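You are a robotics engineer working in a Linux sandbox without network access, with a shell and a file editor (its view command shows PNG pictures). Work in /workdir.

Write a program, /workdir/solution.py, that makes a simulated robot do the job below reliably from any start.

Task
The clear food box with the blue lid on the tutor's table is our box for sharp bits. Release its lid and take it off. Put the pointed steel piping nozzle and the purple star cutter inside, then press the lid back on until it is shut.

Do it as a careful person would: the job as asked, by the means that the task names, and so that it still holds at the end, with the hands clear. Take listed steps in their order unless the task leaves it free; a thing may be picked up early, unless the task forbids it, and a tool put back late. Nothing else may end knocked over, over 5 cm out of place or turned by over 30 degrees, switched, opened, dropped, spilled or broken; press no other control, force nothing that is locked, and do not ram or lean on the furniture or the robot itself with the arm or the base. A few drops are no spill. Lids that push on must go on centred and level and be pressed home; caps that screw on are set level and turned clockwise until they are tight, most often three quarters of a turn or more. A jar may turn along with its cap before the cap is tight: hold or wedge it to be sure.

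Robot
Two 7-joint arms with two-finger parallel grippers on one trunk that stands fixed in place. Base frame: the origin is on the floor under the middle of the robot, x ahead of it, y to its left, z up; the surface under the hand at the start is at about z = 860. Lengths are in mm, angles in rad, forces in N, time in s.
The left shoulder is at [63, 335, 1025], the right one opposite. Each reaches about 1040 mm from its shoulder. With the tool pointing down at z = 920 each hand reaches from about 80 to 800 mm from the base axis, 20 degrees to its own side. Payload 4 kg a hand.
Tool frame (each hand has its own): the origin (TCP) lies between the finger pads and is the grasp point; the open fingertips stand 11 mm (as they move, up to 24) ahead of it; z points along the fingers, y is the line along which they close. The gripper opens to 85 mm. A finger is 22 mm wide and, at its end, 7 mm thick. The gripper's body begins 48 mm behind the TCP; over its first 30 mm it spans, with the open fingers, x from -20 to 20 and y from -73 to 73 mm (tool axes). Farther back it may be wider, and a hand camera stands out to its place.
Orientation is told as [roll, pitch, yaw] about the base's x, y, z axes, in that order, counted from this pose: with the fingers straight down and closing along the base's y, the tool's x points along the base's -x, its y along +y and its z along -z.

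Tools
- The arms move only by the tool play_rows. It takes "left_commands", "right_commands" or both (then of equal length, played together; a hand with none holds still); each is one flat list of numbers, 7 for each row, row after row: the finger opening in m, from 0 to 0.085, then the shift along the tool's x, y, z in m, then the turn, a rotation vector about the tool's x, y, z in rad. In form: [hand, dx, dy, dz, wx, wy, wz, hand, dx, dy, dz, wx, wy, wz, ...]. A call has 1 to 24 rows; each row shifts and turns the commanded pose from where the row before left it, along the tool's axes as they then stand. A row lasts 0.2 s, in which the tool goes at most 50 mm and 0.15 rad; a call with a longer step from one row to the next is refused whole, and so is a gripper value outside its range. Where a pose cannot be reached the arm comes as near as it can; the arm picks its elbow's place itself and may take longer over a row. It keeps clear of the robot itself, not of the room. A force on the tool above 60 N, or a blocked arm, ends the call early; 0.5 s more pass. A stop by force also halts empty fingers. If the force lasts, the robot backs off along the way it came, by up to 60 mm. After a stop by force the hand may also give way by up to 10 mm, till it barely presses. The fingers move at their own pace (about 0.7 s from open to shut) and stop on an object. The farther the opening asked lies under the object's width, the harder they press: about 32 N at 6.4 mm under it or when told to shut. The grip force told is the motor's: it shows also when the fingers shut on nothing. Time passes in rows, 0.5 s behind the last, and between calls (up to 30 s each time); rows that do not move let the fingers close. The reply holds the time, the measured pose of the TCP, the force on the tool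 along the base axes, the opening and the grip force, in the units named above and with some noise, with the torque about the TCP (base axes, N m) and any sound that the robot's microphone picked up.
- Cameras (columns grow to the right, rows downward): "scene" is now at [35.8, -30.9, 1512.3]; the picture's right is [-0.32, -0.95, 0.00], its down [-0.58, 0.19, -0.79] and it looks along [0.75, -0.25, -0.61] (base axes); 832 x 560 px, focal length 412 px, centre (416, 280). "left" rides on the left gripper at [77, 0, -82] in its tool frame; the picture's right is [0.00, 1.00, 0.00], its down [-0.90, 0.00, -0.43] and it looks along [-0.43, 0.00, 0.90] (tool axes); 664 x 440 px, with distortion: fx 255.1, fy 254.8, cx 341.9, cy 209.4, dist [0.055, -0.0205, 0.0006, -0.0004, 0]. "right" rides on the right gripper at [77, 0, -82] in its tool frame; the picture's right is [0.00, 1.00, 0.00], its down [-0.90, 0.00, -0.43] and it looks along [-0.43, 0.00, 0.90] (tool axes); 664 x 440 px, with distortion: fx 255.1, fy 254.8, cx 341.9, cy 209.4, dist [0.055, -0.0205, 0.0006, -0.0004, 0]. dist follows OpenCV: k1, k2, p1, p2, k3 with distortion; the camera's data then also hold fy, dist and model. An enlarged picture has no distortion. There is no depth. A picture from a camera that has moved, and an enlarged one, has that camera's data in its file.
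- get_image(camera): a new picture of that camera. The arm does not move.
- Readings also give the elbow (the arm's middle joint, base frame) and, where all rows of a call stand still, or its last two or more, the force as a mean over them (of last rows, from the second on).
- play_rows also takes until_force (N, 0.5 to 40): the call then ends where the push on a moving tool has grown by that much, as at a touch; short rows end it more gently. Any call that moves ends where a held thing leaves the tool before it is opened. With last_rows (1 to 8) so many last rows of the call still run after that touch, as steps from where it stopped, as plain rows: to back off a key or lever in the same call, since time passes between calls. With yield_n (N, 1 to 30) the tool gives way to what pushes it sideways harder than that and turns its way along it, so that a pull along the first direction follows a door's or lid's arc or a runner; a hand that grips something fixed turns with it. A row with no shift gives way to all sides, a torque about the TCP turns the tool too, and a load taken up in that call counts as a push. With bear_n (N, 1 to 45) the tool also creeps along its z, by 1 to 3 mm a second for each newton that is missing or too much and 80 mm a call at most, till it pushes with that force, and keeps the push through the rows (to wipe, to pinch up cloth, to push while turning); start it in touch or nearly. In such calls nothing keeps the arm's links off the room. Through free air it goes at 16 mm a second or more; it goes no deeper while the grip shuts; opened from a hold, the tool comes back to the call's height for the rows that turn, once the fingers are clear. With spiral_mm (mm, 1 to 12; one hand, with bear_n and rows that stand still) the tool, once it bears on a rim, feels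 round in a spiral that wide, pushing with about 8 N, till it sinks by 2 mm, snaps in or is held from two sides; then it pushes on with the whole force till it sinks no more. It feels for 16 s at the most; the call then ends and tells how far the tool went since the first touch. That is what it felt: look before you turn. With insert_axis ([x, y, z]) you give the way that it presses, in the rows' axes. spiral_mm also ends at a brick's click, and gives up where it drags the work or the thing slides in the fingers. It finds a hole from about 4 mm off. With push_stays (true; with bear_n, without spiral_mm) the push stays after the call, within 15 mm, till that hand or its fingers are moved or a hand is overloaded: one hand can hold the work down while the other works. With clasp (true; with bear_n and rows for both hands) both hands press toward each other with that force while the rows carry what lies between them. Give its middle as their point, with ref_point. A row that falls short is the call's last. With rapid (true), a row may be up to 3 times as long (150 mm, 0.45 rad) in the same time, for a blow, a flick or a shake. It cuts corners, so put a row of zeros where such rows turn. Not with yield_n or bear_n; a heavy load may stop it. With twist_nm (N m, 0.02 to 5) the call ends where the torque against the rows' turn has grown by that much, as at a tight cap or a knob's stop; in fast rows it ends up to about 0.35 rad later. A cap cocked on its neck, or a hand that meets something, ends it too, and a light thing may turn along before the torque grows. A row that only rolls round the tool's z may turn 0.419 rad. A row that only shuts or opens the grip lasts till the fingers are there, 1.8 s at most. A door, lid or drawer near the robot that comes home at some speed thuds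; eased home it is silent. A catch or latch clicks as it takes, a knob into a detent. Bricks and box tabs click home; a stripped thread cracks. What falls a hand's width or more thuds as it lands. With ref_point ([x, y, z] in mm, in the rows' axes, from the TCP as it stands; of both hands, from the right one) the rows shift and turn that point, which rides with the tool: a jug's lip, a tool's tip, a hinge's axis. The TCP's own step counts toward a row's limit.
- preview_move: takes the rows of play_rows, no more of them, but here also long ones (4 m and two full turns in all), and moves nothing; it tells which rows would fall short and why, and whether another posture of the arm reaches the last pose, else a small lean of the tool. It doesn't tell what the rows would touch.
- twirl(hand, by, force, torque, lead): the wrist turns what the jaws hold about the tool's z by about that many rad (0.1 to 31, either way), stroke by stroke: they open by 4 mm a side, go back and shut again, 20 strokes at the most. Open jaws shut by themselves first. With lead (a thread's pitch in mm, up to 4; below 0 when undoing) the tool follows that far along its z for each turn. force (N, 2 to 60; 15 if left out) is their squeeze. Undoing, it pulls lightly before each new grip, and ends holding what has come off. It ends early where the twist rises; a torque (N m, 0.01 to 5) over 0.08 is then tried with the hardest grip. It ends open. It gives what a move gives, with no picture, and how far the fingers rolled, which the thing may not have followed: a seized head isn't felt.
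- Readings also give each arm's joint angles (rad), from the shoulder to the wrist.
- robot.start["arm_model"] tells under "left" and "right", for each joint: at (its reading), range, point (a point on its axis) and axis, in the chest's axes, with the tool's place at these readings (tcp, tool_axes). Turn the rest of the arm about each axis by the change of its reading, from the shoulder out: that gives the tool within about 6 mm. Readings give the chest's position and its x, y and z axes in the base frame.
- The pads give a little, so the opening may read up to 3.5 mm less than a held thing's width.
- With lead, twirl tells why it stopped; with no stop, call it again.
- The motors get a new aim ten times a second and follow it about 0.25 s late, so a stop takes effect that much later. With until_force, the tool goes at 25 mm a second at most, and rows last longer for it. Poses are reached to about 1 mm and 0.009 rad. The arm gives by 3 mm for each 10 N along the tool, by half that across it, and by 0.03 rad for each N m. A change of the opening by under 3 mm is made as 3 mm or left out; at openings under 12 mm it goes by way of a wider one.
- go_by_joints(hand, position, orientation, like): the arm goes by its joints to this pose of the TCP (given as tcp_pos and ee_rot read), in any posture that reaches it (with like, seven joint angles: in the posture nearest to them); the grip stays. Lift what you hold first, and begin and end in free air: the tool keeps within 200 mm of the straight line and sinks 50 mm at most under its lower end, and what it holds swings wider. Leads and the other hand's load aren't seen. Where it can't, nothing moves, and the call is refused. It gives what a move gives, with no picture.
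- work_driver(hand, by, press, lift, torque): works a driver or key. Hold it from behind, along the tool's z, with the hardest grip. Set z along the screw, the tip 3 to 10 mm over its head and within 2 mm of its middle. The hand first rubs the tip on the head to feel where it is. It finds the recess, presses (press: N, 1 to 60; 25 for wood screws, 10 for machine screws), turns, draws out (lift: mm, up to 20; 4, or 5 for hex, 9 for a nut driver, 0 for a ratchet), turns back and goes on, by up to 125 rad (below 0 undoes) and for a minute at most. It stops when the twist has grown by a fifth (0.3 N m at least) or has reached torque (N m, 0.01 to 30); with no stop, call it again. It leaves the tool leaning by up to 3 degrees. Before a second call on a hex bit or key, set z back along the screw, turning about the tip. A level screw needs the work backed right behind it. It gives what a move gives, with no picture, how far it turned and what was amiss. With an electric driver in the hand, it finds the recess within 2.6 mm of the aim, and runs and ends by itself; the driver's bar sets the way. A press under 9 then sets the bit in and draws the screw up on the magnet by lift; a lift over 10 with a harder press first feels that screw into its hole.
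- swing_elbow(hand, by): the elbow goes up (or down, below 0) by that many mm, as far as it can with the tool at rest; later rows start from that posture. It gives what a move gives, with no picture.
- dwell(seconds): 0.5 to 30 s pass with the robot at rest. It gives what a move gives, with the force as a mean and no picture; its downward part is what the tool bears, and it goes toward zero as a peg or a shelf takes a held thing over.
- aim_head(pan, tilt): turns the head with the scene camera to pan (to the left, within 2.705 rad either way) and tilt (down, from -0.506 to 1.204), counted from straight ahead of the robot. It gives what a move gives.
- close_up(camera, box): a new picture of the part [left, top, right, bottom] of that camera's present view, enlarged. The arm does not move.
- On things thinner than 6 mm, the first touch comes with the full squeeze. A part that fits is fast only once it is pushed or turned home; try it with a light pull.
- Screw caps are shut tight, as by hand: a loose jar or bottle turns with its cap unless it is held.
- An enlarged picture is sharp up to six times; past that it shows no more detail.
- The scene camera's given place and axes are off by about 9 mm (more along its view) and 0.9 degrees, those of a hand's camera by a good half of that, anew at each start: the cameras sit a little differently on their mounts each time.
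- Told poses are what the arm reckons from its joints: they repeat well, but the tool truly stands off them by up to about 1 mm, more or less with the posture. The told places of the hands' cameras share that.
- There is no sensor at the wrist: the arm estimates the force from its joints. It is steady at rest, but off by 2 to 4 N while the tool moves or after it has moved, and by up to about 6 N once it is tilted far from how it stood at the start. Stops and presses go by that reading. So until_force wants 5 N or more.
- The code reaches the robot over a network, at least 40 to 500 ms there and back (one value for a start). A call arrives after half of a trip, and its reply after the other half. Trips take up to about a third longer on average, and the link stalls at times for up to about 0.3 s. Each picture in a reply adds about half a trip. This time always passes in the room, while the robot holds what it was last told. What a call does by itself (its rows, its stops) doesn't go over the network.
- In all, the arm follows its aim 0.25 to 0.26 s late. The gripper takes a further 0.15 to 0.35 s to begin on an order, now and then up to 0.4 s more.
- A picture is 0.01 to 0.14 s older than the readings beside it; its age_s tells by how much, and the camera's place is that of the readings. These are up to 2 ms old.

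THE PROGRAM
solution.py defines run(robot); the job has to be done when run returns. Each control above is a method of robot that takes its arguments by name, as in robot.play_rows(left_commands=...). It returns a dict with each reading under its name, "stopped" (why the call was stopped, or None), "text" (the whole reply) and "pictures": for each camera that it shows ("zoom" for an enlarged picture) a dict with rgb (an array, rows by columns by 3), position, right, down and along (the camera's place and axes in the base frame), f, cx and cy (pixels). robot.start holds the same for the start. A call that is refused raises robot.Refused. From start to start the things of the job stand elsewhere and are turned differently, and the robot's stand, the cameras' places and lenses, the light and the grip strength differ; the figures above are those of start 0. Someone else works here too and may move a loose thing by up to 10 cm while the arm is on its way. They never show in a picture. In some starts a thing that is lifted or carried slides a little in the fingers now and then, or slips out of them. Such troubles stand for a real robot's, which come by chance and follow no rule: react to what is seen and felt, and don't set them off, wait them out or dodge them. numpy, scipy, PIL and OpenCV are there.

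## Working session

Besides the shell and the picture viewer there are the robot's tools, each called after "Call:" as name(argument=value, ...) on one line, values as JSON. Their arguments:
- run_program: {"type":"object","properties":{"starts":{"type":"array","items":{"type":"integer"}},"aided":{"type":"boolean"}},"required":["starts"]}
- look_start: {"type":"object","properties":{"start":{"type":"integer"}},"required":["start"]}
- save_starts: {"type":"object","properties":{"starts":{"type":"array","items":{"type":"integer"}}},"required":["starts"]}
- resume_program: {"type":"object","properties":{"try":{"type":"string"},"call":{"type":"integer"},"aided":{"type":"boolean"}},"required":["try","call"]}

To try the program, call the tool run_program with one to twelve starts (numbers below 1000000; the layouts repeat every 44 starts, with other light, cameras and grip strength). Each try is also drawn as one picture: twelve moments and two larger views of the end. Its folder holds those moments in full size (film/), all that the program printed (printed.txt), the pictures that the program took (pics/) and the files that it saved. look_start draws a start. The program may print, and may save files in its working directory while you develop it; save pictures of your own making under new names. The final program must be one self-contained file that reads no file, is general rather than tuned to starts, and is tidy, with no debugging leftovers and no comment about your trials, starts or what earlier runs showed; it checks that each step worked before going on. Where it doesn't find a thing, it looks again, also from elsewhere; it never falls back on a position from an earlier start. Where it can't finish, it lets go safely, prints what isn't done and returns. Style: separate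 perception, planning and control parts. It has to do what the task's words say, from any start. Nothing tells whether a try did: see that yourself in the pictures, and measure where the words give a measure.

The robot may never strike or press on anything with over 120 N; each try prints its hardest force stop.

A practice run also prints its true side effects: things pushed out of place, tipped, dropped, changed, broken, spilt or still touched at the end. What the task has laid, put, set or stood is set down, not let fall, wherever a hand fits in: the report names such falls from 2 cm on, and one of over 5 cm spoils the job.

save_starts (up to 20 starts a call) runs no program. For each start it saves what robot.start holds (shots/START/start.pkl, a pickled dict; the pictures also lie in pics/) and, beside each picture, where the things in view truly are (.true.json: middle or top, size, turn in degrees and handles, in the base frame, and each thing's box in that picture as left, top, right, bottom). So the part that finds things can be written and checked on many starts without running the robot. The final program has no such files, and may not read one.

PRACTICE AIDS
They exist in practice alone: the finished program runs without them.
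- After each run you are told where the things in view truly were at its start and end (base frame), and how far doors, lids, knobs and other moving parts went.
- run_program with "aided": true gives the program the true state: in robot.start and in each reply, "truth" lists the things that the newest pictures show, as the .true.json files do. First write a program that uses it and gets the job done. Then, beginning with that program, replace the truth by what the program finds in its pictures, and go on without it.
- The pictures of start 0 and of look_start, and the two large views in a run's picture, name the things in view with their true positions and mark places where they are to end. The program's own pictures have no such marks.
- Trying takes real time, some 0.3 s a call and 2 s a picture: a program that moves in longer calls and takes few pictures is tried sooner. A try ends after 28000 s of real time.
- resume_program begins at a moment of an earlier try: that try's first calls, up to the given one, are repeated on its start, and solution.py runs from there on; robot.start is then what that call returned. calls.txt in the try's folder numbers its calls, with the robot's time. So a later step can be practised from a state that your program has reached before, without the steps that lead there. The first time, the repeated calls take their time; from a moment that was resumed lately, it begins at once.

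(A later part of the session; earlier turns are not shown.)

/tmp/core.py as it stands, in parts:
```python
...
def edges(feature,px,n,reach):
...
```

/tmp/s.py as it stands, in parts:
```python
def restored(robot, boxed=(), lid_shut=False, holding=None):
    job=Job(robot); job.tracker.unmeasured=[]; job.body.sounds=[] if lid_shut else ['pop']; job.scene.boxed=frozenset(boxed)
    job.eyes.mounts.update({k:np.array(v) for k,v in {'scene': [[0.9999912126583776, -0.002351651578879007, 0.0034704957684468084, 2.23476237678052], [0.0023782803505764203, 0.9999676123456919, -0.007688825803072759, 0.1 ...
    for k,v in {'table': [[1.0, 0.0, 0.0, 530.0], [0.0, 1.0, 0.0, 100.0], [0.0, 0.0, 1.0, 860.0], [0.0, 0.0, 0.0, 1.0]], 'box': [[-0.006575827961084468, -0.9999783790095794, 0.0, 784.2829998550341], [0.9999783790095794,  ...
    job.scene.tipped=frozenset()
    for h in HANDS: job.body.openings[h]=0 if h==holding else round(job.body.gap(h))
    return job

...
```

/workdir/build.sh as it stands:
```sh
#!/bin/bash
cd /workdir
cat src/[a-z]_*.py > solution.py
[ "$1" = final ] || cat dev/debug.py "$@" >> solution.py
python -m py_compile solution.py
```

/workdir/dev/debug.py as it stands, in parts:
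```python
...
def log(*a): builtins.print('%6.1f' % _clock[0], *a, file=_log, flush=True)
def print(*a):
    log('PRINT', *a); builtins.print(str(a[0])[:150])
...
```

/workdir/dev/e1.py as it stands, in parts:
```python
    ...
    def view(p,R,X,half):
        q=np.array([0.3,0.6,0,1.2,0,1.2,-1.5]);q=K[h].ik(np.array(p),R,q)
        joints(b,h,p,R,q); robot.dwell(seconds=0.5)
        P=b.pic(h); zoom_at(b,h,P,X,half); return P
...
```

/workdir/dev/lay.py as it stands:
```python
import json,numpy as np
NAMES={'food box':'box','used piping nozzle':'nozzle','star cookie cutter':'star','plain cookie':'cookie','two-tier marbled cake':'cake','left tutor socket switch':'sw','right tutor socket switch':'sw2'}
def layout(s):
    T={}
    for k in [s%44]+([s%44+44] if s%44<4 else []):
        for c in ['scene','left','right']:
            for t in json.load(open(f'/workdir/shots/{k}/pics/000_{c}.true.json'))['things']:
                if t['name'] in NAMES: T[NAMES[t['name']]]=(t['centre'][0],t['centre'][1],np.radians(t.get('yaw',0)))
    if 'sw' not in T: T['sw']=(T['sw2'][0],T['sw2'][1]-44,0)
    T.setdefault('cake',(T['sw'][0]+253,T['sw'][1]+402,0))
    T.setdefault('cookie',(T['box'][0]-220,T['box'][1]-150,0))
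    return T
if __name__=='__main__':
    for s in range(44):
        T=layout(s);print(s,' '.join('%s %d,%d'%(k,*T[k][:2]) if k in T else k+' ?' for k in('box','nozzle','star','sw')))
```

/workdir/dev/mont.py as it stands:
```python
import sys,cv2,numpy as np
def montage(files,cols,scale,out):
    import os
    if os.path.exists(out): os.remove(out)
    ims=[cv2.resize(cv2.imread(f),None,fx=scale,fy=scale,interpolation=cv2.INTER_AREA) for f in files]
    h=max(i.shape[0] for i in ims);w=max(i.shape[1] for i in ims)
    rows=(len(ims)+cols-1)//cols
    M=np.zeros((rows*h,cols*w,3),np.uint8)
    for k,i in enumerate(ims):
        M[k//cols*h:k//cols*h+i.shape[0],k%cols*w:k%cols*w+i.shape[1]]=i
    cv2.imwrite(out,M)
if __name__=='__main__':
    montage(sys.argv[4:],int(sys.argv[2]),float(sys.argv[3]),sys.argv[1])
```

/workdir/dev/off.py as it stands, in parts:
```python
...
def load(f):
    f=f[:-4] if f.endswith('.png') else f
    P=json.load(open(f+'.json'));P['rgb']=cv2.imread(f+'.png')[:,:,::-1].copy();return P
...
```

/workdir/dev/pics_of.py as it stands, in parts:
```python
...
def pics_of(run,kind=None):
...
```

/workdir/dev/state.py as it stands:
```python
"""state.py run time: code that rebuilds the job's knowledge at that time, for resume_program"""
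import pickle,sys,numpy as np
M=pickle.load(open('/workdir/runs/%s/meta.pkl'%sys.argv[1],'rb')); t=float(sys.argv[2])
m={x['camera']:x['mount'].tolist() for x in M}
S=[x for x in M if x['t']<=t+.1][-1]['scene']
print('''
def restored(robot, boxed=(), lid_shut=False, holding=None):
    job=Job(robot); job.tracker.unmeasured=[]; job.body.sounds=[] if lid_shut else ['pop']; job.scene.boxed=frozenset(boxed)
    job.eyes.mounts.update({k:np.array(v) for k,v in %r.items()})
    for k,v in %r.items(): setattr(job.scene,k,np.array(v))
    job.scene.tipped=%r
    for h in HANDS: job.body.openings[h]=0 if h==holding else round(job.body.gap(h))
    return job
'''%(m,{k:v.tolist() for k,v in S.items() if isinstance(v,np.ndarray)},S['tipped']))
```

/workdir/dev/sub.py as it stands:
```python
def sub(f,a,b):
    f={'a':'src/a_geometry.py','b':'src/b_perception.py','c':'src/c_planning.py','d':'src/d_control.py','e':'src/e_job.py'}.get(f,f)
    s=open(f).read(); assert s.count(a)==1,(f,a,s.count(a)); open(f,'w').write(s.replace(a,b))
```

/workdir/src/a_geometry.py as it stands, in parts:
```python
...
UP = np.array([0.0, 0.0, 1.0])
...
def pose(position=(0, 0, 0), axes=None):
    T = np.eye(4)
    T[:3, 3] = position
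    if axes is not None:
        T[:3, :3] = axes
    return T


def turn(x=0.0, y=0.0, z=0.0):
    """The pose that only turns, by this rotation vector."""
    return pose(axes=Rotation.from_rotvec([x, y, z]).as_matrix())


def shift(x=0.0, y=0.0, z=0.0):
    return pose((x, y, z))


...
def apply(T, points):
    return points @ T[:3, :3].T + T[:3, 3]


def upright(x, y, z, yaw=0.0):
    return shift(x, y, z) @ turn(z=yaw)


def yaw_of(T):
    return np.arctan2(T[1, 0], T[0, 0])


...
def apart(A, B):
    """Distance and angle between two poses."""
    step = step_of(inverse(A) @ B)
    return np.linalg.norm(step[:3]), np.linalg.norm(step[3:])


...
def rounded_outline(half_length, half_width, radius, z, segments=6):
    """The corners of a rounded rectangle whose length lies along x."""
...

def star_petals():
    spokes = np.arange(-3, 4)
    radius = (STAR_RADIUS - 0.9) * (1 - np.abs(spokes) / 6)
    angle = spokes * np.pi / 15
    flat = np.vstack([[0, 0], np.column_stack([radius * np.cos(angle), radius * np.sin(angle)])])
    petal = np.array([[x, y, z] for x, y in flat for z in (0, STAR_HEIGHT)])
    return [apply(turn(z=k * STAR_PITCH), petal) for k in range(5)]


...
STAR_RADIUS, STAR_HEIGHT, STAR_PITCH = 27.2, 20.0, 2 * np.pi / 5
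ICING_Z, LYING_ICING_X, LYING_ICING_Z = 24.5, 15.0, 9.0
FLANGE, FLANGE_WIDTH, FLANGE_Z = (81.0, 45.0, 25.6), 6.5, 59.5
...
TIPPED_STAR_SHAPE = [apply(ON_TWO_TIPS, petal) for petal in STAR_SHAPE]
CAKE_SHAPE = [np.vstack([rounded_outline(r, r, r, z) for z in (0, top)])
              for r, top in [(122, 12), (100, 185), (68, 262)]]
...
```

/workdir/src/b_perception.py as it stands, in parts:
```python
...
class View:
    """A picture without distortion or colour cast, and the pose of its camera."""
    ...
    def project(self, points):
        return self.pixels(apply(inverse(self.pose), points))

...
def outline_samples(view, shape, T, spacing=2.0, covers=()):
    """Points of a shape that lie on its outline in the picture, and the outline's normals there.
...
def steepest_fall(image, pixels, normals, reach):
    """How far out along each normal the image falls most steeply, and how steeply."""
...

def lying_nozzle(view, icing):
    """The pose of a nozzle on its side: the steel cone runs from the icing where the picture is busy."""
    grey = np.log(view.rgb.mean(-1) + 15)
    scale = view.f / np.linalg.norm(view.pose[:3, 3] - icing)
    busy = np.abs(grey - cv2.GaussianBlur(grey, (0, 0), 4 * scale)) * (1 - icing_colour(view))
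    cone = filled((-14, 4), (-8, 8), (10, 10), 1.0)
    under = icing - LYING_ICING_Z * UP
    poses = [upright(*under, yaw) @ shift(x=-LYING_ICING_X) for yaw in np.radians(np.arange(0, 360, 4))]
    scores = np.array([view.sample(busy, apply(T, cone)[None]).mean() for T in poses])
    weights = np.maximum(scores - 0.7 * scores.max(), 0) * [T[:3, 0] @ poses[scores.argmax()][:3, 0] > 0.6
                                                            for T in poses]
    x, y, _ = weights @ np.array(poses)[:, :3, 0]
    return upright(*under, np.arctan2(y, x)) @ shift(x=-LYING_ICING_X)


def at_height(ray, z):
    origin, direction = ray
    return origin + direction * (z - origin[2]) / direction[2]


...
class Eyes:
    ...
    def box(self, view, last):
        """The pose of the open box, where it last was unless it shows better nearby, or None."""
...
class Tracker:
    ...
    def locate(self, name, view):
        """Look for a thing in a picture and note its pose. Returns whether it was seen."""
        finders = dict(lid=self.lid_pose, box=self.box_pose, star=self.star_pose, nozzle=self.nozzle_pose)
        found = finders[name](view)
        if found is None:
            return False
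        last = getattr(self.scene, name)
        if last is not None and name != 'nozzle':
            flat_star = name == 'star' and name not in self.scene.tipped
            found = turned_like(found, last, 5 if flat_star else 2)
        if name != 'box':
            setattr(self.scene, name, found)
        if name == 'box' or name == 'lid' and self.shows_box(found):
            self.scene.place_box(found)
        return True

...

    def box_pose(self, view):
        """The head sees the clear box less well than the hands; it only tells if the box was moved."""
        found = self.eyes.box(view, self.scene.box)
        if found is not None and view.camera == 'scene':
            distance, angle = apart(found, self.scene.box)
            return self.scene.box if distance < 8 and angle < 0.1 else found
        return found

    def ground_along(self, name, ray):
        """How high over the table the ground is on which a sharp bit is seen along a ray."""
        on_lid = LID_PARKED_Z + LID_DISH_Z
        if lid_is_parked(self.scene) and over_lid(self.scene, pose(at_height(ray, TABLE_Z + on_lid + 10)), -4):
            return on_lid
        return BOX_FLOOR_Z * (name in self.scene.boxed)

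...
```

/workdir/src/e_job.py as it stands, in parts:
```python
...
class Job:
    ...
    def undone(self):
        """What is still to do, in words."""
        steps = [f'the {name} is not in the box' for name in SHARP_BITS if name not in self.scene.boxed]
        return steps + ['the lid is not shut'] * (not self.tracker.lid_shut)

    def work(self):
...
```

View /tmp/m.png

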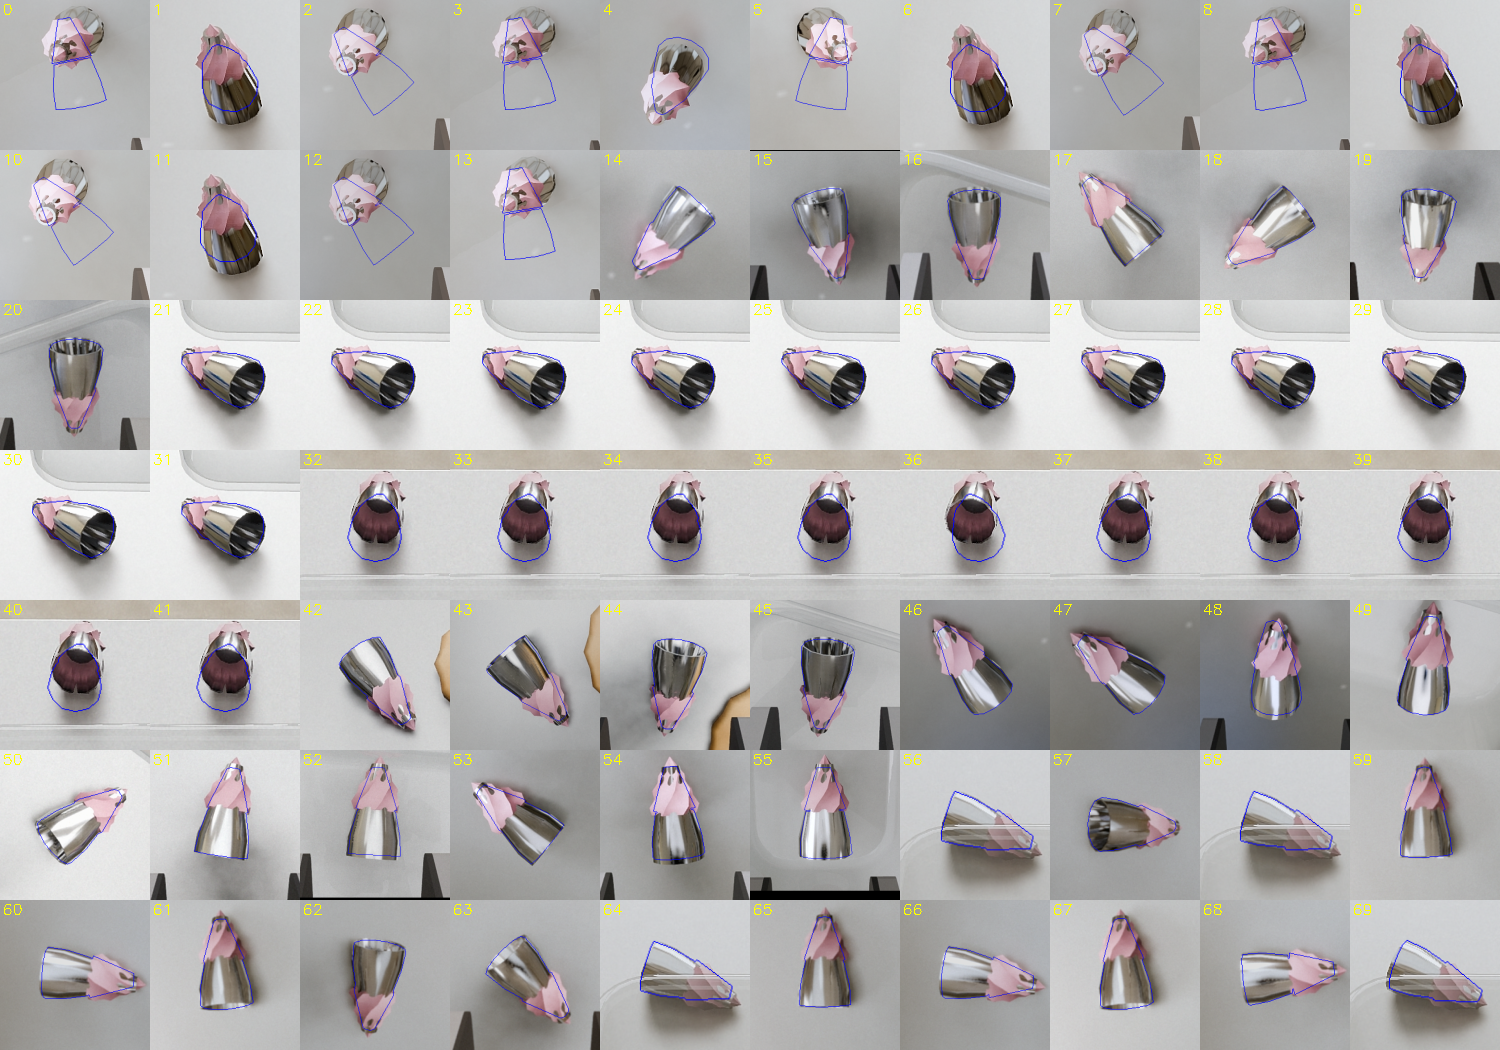

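```bash
cd /workdir; cat > /tmp/e.py <<'EOF'
from sub import sub
import re
sub('a', '24.5, 15.0, 9.0', '24.5, 15.0, 6.0')
sub('a', '''def star_petals():''', '''def lying_cone(rings):
    """A part of the nozzle on its side, from its rings: each a way along the axis and a radius."""
    axis = shift(-13, 0, 11.5) @ turn(y=np.pi / 2 + 0.22)
    return apply(axis, np.vstack([rounded_outline(r, r, r, along, 3) for along, r in rings]))


def star_petals():''')
sub('a', '''CAKE_SHAPE = ''', '''LYING_STEEL = [lying_cone([(0, 12), (9, 11.3), (20, 8.8)])]
LYING_ICING = [lying_cone([(21, 9.5), (40, 3)])]
CAKE_SHAPE = ''')
s=open('/workdir/src/b_perception.py').read()
a=s.index('def lying_nozzle'); b=s.index('def at_height')
s=s[:a]+'''def lying_nozzle(view, icing):
    """The pose of a nozzle on its side, turned about its icing until the steel's outline lies on edges."""
    grey = cv2.GaussianBlur(np.log(view.rgb.mean(-1) + 15), (0, 0), 1.0)
    reach = max(1.0, view.f / np.linalg.norm(view.pose[:3, 3] - icing))

    def support(T):
        points, normals = outline_samples(view, LYING_STEEL, T, 1.5, LYING_ICING)
        pixels = view.project(apply(T, points))
        falls = [steepest_fall(image, pixels, normals, reach)[1] for image in (grey, -grey)]
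        return np.tanh(np.maximum(*falls) / 0.06).mean()

    under = icing - LYING_ICING_Z * UP
    return max((upright(*under, yaw) @ shift(x=-LYING_ICING_X) for yaw in np.radians(np.arange(0, 360, 2))),
               key=support)


'''+s[b:]
a=s.index('    def box_pose'); b=s.index('    def ground_along')
s=s[:a]+'''    def box_pose(self, view):
        return self.eyes.box(view, self.scene.box)

'''+s[b:]
open('/workdir/src/b_perception.py','w').write(s)
sub('b', '''        """Look for a thing in a picture and note its pose. Returns whether it was seen."""
''', '''        """Look for a thing in a picture and note its pose. Returns whether it was seen.

        The head sees less exactly than the hands; the loose lid apart, it only tells what was moved.
        """
''')
sub('b', '''        if name != 'box':
            setattr(self.scene, name, found)
''', '''        if last is not None and view.camera == 'scene' and (name != 'lid' or self.lid_shut):
            distance, angle = apart(found, last)
            if distance < 10 and angle < 0.2:
                return True
        if name != 'box':
            setattr(self.scene, name, found)
''')
EOF
./py /tmp/e.py; cat > /tmp/n4.py <<'EOF'
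from off import *
R=pickle.load(open('/tmp/lying.pkl','rb'))
for i in (14,15,17,18,19,43,44,50,51,56,57,59,60,61,62,63):
    r=R[i]; v=View.__new__(View); v.__dict__.update(r['view']); v.rgb=v.rgb.astype('f4')
    print(i,round(np.degrees(yaw_of(lying_nozzle(v,at_height(r['ray'],866))))),end='; ')
EOF
./py /tmp/n4.py; ./py dev/state.py 080_start4005 175 > /tmp/s.py; cat >> /tmp/s.py <<'EOF'
def _run(robot):
    job=restored(robot); job.work(); print(str(job.undone()))
ATTEMPTS=8
EOF
./build.sh /tmp/s.py
```

```text
14 94; 15 102; 17 38; 18 36; 19 36; 43 -144; 44 -144; 50 -26; 51 -28; 56 -102; 57 -114; 59 -110; 60 -112; 61 -112; 62 -114; 63 -112; 
```

Call:
resume_program(try="080_start4005", call=102)

```text
start 4005: the program ran to its end; ended at 733 s after 223 calls; force stops 0; side effects: none; picture: runs/081_start4005/film.png
truly, at the start (base frame, mm): food box middle [680.0, 37.0, 890.0], turned 90.0 degrees; used piping nozzle middle [814.0, 152.0, 881.0], turned -56.0 degrees; star cookie cutter middle [599.0, -276.0, 870.0], turned 150.0 degrees; right tutor socket switch middle [322.0, 77.0, 931.0], turned to -7.0 degrees (shut -7.0, open 7.0); left tutor socket switch middle [322.0, 33.0, 931.0], turned to -7.0 degrees (shut -7.0, open 7.0); two-tier marbled cake middle [575.0, 435.0, 991.0], turned 90.0 degrees; plain cookie middle [460.0, -113.0, 864.0], turned 90.0 degrees; lid middle [680.0, 37.0, 919.0], turned 90.0 degrees
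truly, at the end (base frame, mm): food box middle [643.0, 46.0, 890.0], turned 88.0 degrees; used piping nozzle middle [639.0, 4.0, 871.0], turned -168.0 degrees; star cookie cutter middle [640.0, 67.0, 874.0], turned 171.0 degrees; lid middle [643.0, 46.0, 919.0], turned 88.0 degrees; plain cookie middle [460.0, -113.0, 864.0], turned 90.0 degrees; left tutor socket switch middle [322.0, 33.0, 931.0], turned to -7.0 degrees (shut -7.0, open 7.0); right tutor socket switch middle [322.0, 77.0, 931.0], turned to -7.0 degrees (shut -7.0, open 7.0); two-tier marbled cake middle [575.0, 435.0, 991.0], turned 90.0 degrees
truly, parts that move: right tutor socket switch turns from -7 (shut) to 7 (open) degrees: -7 at the start, -7 to -7 on the way, -7 at the end; left tutor socket switch turns from -7 (shut) to 7 (open) degrees: -7 at the start, -7 to -7 on the way, -7 at the end
Trouble: no hand has a free route.
Trouble: the right hand lost what it held.
Trouble: no hand has a free route.
[]
```

```bash
cd /workdir; grep "PRINT\|>> \| =  \|plan\|icing" $(ls -d runs/* | tail -1)/log.txt | cut -c1-120 | head -60
```

```text
   0.0 >> survey #0
   0.0  =  lid scene (752.5 -163.8 870.0 y-91.0 t0.0)  truth None
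   0.0  =  box scene (680.1 38.6 860.0 y89.9 t0.0)  truth None
   0.0  =  nozzle scene (763.0 78.0 860.0 y0.0 t0.0)  truth None
   0.0  =  star scene (602.2 -279.0 860.0 y5.9 t0.0)  truth None
   0.0 >> put_in nozzle #7
 193.2  -  plan left cost 5.3 (680.0 -11.4 864.0 y-70.0 t0.0) [0.4, 0.91, 0.0, 0.59, 0.1, 1.41, 0.5] [0.4, 0.91, -0.0, 0
 193.2  =  nozzle left (778.4 74.5 860.0 y0.0 t0.0)  truth None
 198.3  -  plan left cost 3.7 (680.0 -11.4 864.0 y-90.1 t0.0) [0.42, 0.83, -0.0, 0.8, 0.15, 1.19, 0.45] [0.42, 0.83, 0.0
 198.3  =  nozzle left (777.9 74.5 860.0 y0.0 t0.0)  truth None
 201.1       icing [779.9  79.  868.7] 0.2
 201.1  =  nozzle left (785.4 92.9 860.0 y-112.0 t0.0) TIPPED truth None
 204.1 PRINT Trouble: no hand has a free route.
 204.1 >> let_go #20
 209.4 >> survey #22
 209.4  =  lid scene (752.5 -163.8 870.0 y-91.1 t0.0)  truth None
 209.4  =  box scene (680.1 38.6 860.0 y89.9 t0.0)  truth None
 209.4  =  nozzle scene (785.4 92.9 860.0 y-112.0 t0.0) TIPPED truth None
 209.4  =  star scene (602.2 -279.0 860.0 y5.9 t0.0)  truth None
 209.4 >> put_in nozzle #29
 209.4 >> prepare_route nozzle #29
 209.4 >> slide #29
 250.1  -  plan right cost 2.2 None [-0.06, 0.96, 0.0, 1.11, -1.08, 1.37, 2.04] [-0.08, 0.96, -0.05, 1.12, -1.05, 1.34, 
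 250.1  =  box right (677.8 38.9 860.0 y89.4 t0.0)  truth None
 274.7 >> survey #41
 274.7  =  lid scene (752.6 -163.8 870.0 y-91.0 t0.0)  truth None
 274.7  =  box scene (632.8 38.9 860.0 y89.4 t0.0)  truth None
 274.7  =  nozzle scene (785.4 92.9 860.0 y-112.0 t0.0) TIPPED truth None
 274.7  =  star scene (602.2 -279.0 860.0 y5.9 t0.0)  truth None
 274.7 >> put_in nozzle #48
 314.0  -  plan right cost 5.8 (633.4 88.8 885.0 y-90.6 t0.0) [0.43, 0.86, 0.0, 0.92, -0.24, 0.86, -0.44] [0.42, 0.86, -
 314.0  =  nozzle right (784.8 93.6 860.0 y-112.0 t0.0) TIPPED truth None
 316.9       icing [778.9  79.4 866.8] 0.3
 316.9  =  nozzle right (784.7 93.0 860.0 y-114.0 t0.0) TIPPED truth None
 324.7 PRINT Trouble: the right hand lost what it held.
 324.7 >> let_go #59
 328.5 >> survey #60
 328.5  =  lid scene (752.5 -163.8 870.0 y-91.0 t0.0)  truth None
 328.5  =  box scene (632.8 38.9 860.0 y89.4 t0.0)  truth None
 328.5  =  nozzle scene (807.4 43.1 860.0 y-22.0 t0.0) TIPPED truth None
 328.5  =  star scene (602.2 -279.0 860.0 y5.9 t0.0)  truth None
 328.5 >> put_in nozzle #67
 368.8  -  plan left cost 6.9 (632.4 2.9 878.0 y-90.6 t0.0) [0.56, 0.84, 0.5, 0.96, -0.49, 0.99, -0.63] [0.57, 0.84, 0.5
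 368.8  =  nozzle left (637.6 -246.9 860.0 y-142.0 t0.0) TIPPED truth None
 385.1  -  plan right cost 7.3 (647.2 74.7 864.0 y-160.6 t0.0) [0.03, 0.49, -0.0, 1.43, -0.17, 1.02, -0.19] [0.03, 0.5, 
 385.1  =  nozzle right (803.9 48.1 860.0 y-54.0 t0.0) TIPPED truth None
 424.1  -  plan left cost 7.9 (632.4 2.9 878.0 y-90.6 t0.0) [0.2, 0.92, -0.0, 0.73, -0.32, 1.17, -0.08] [0.19, 0.92, -0.
 424.1  =  nozzle left (607.5 -266.7 860.0 y60.0 t0.0) TIPPED truth None
 425.6 PRINT Trouble: no hand has a free route.
 425.6 >> let_go #87
 431.2 >> survey #89
 431.2  =  lid scene (752.5 -163.8 870.0 y-91.0 t0.0)  truth None
 431.2  =  box scene (632.8 38.9 860.0 y89.4 t0.0)  truth None
 431.2  =  nozzle scene (807.4 43.1 860.0 y-22.0 t0.0) TIPPED truth None
 431.2  =  star scene (602.2 -279.0 860.0 y5.9 t0.0)  truth None
 431.2 >> put_in nozzle #96
 469.9  -  plan left cost 6.9 (632.4 2.9 878.0 y-90.6 t0.0) [0.56, 0.84, 0.5, 0.96, -0.49, 0.99, -0.63] [0.57, 0.84, 0.5
 469.9  =  nozzle left (638.4 -250.2 860.0 y-146.0 t0.0) TIPPED truth None
 484.1  -  plan right cost 7.7 (647.2 74.7 864.0 y-160.6 t0.0) [0.04, 0.49, 0.0, 1.45, -0.16, 1.0, -0.28] [0.04, 0.49, -
 484.1  =  nozzle right (804.2 48.5 860.0 y-56.0 t0.0) TIPPED truth None
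```

```bash
cd /workdir; R=runs/081_start4005; grep -B12 "right hand lost" $R/log.txt | cut -c1-200; cat > /tmp/n5.py <<'EOF'
from off import *
from pics_of import *
fs=[]
for m,w,z in pics_of('runs/081_start4005','icing'):
    if 360<m['t']<520 and m['camera']!='scene': print(round(m['t']),m['camera'],w[-14:],[x[-12:] for x in z]); fs+=[w]+z
open('/tmp/fs','w').write(' '.join(fs[:12]))
EOF
./py /tmp/n5.py; ./py dev/mont.py /tmp/m.png 3 0.7 $(cat /tmp/fs)
```

```text
 274.7 >> put_in nozzle #48
 310.3    #49 play r 1  [357.9, -578.7, 1221.1] [-0.002, 0.145, 2.443] F [-0.2, 1.4, 0.4] M [-0.28, 0.02, 0.15] gap 40.0  
 314.0    #50 go_b r 0  [741.4, 49.3, 973.5] [-0.447, 0.333, 2.953] F [-1.1, 1.7, -1.3] M [-0.35, -0.47, -0.21] gap 40.0  
 314.0  -  plan right cost 5.8 (633.4 88.8 885.0 y-90.6 t0.0) [0.43, 0.86, 0.0, 0.92, -0.24, 0.86, -0.44] [0.42, 0.86, -0.03, 0.92, -0.21, 0.86, -0.45]
 314.0  =  nozzle right (784.8 93.6 860.0 y-112.0 t0.0) TIPPED truth None
 316.9    #53 play r 8  [759.7, 68.1, 929.8] [0.002, 0.55, -2.353] F [-0.4, 1.2, 1.2] M [-0.24, -0.43, -0.14] gap 40.0  
 316.9       icing [778.9  79.4 866.8] 0.3
 316.9  =  nozzle right (784.7 93.0 860.0 y-114.0 t0.0) TIPPED truth None
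 318.4    #56 play r 1  [758.4, 68.5, 931.3] [0.0, 0.55, -2.391] F [-0.4, 1.3, -0.4] M [-0.31, -0.26, -0.04] gap 40.0  
 321.3    #57 play r 11 {'until_force': 8.0} [777.0, 86.7, 887.0] [0.0, 0.55, -2.389] F [-1.4, 1.4, 0.0] M [-0.41, -0.33, -0.02] gap 40.0  
 322.7    #58 play r 1  [777.1, 86.6, 887.8] [0.0, 0.55, -2.389] F [-1.4, 1.2, 0.5] M [-0.42, -0.28, 0.04] gap 20.7  
 324.7    #59 play r 6  [777.8, 86.3, 970.6] [0.0, 0.55, -2.389] F [-0.7, 0.2, -0.6] M [-0.11, -0.29, -0.13] gap 0.0 STOP stopped in row 6 (right hand): the held thing left the tool; the commanded pos
 324.7 PRINT Trouble: the right hand lost what it held.
369 left s/204_left.png ['205_zoom.png', '206_zoom.png']
385 right /213_right.png ['214_zoom.png']
424 left s/220_left.png ['221_zoom.png']
470 left s/235_left.png ['236_zoom.png', '237_zoom.png']
484 right /242_right.png ['243_zoom.png']
```

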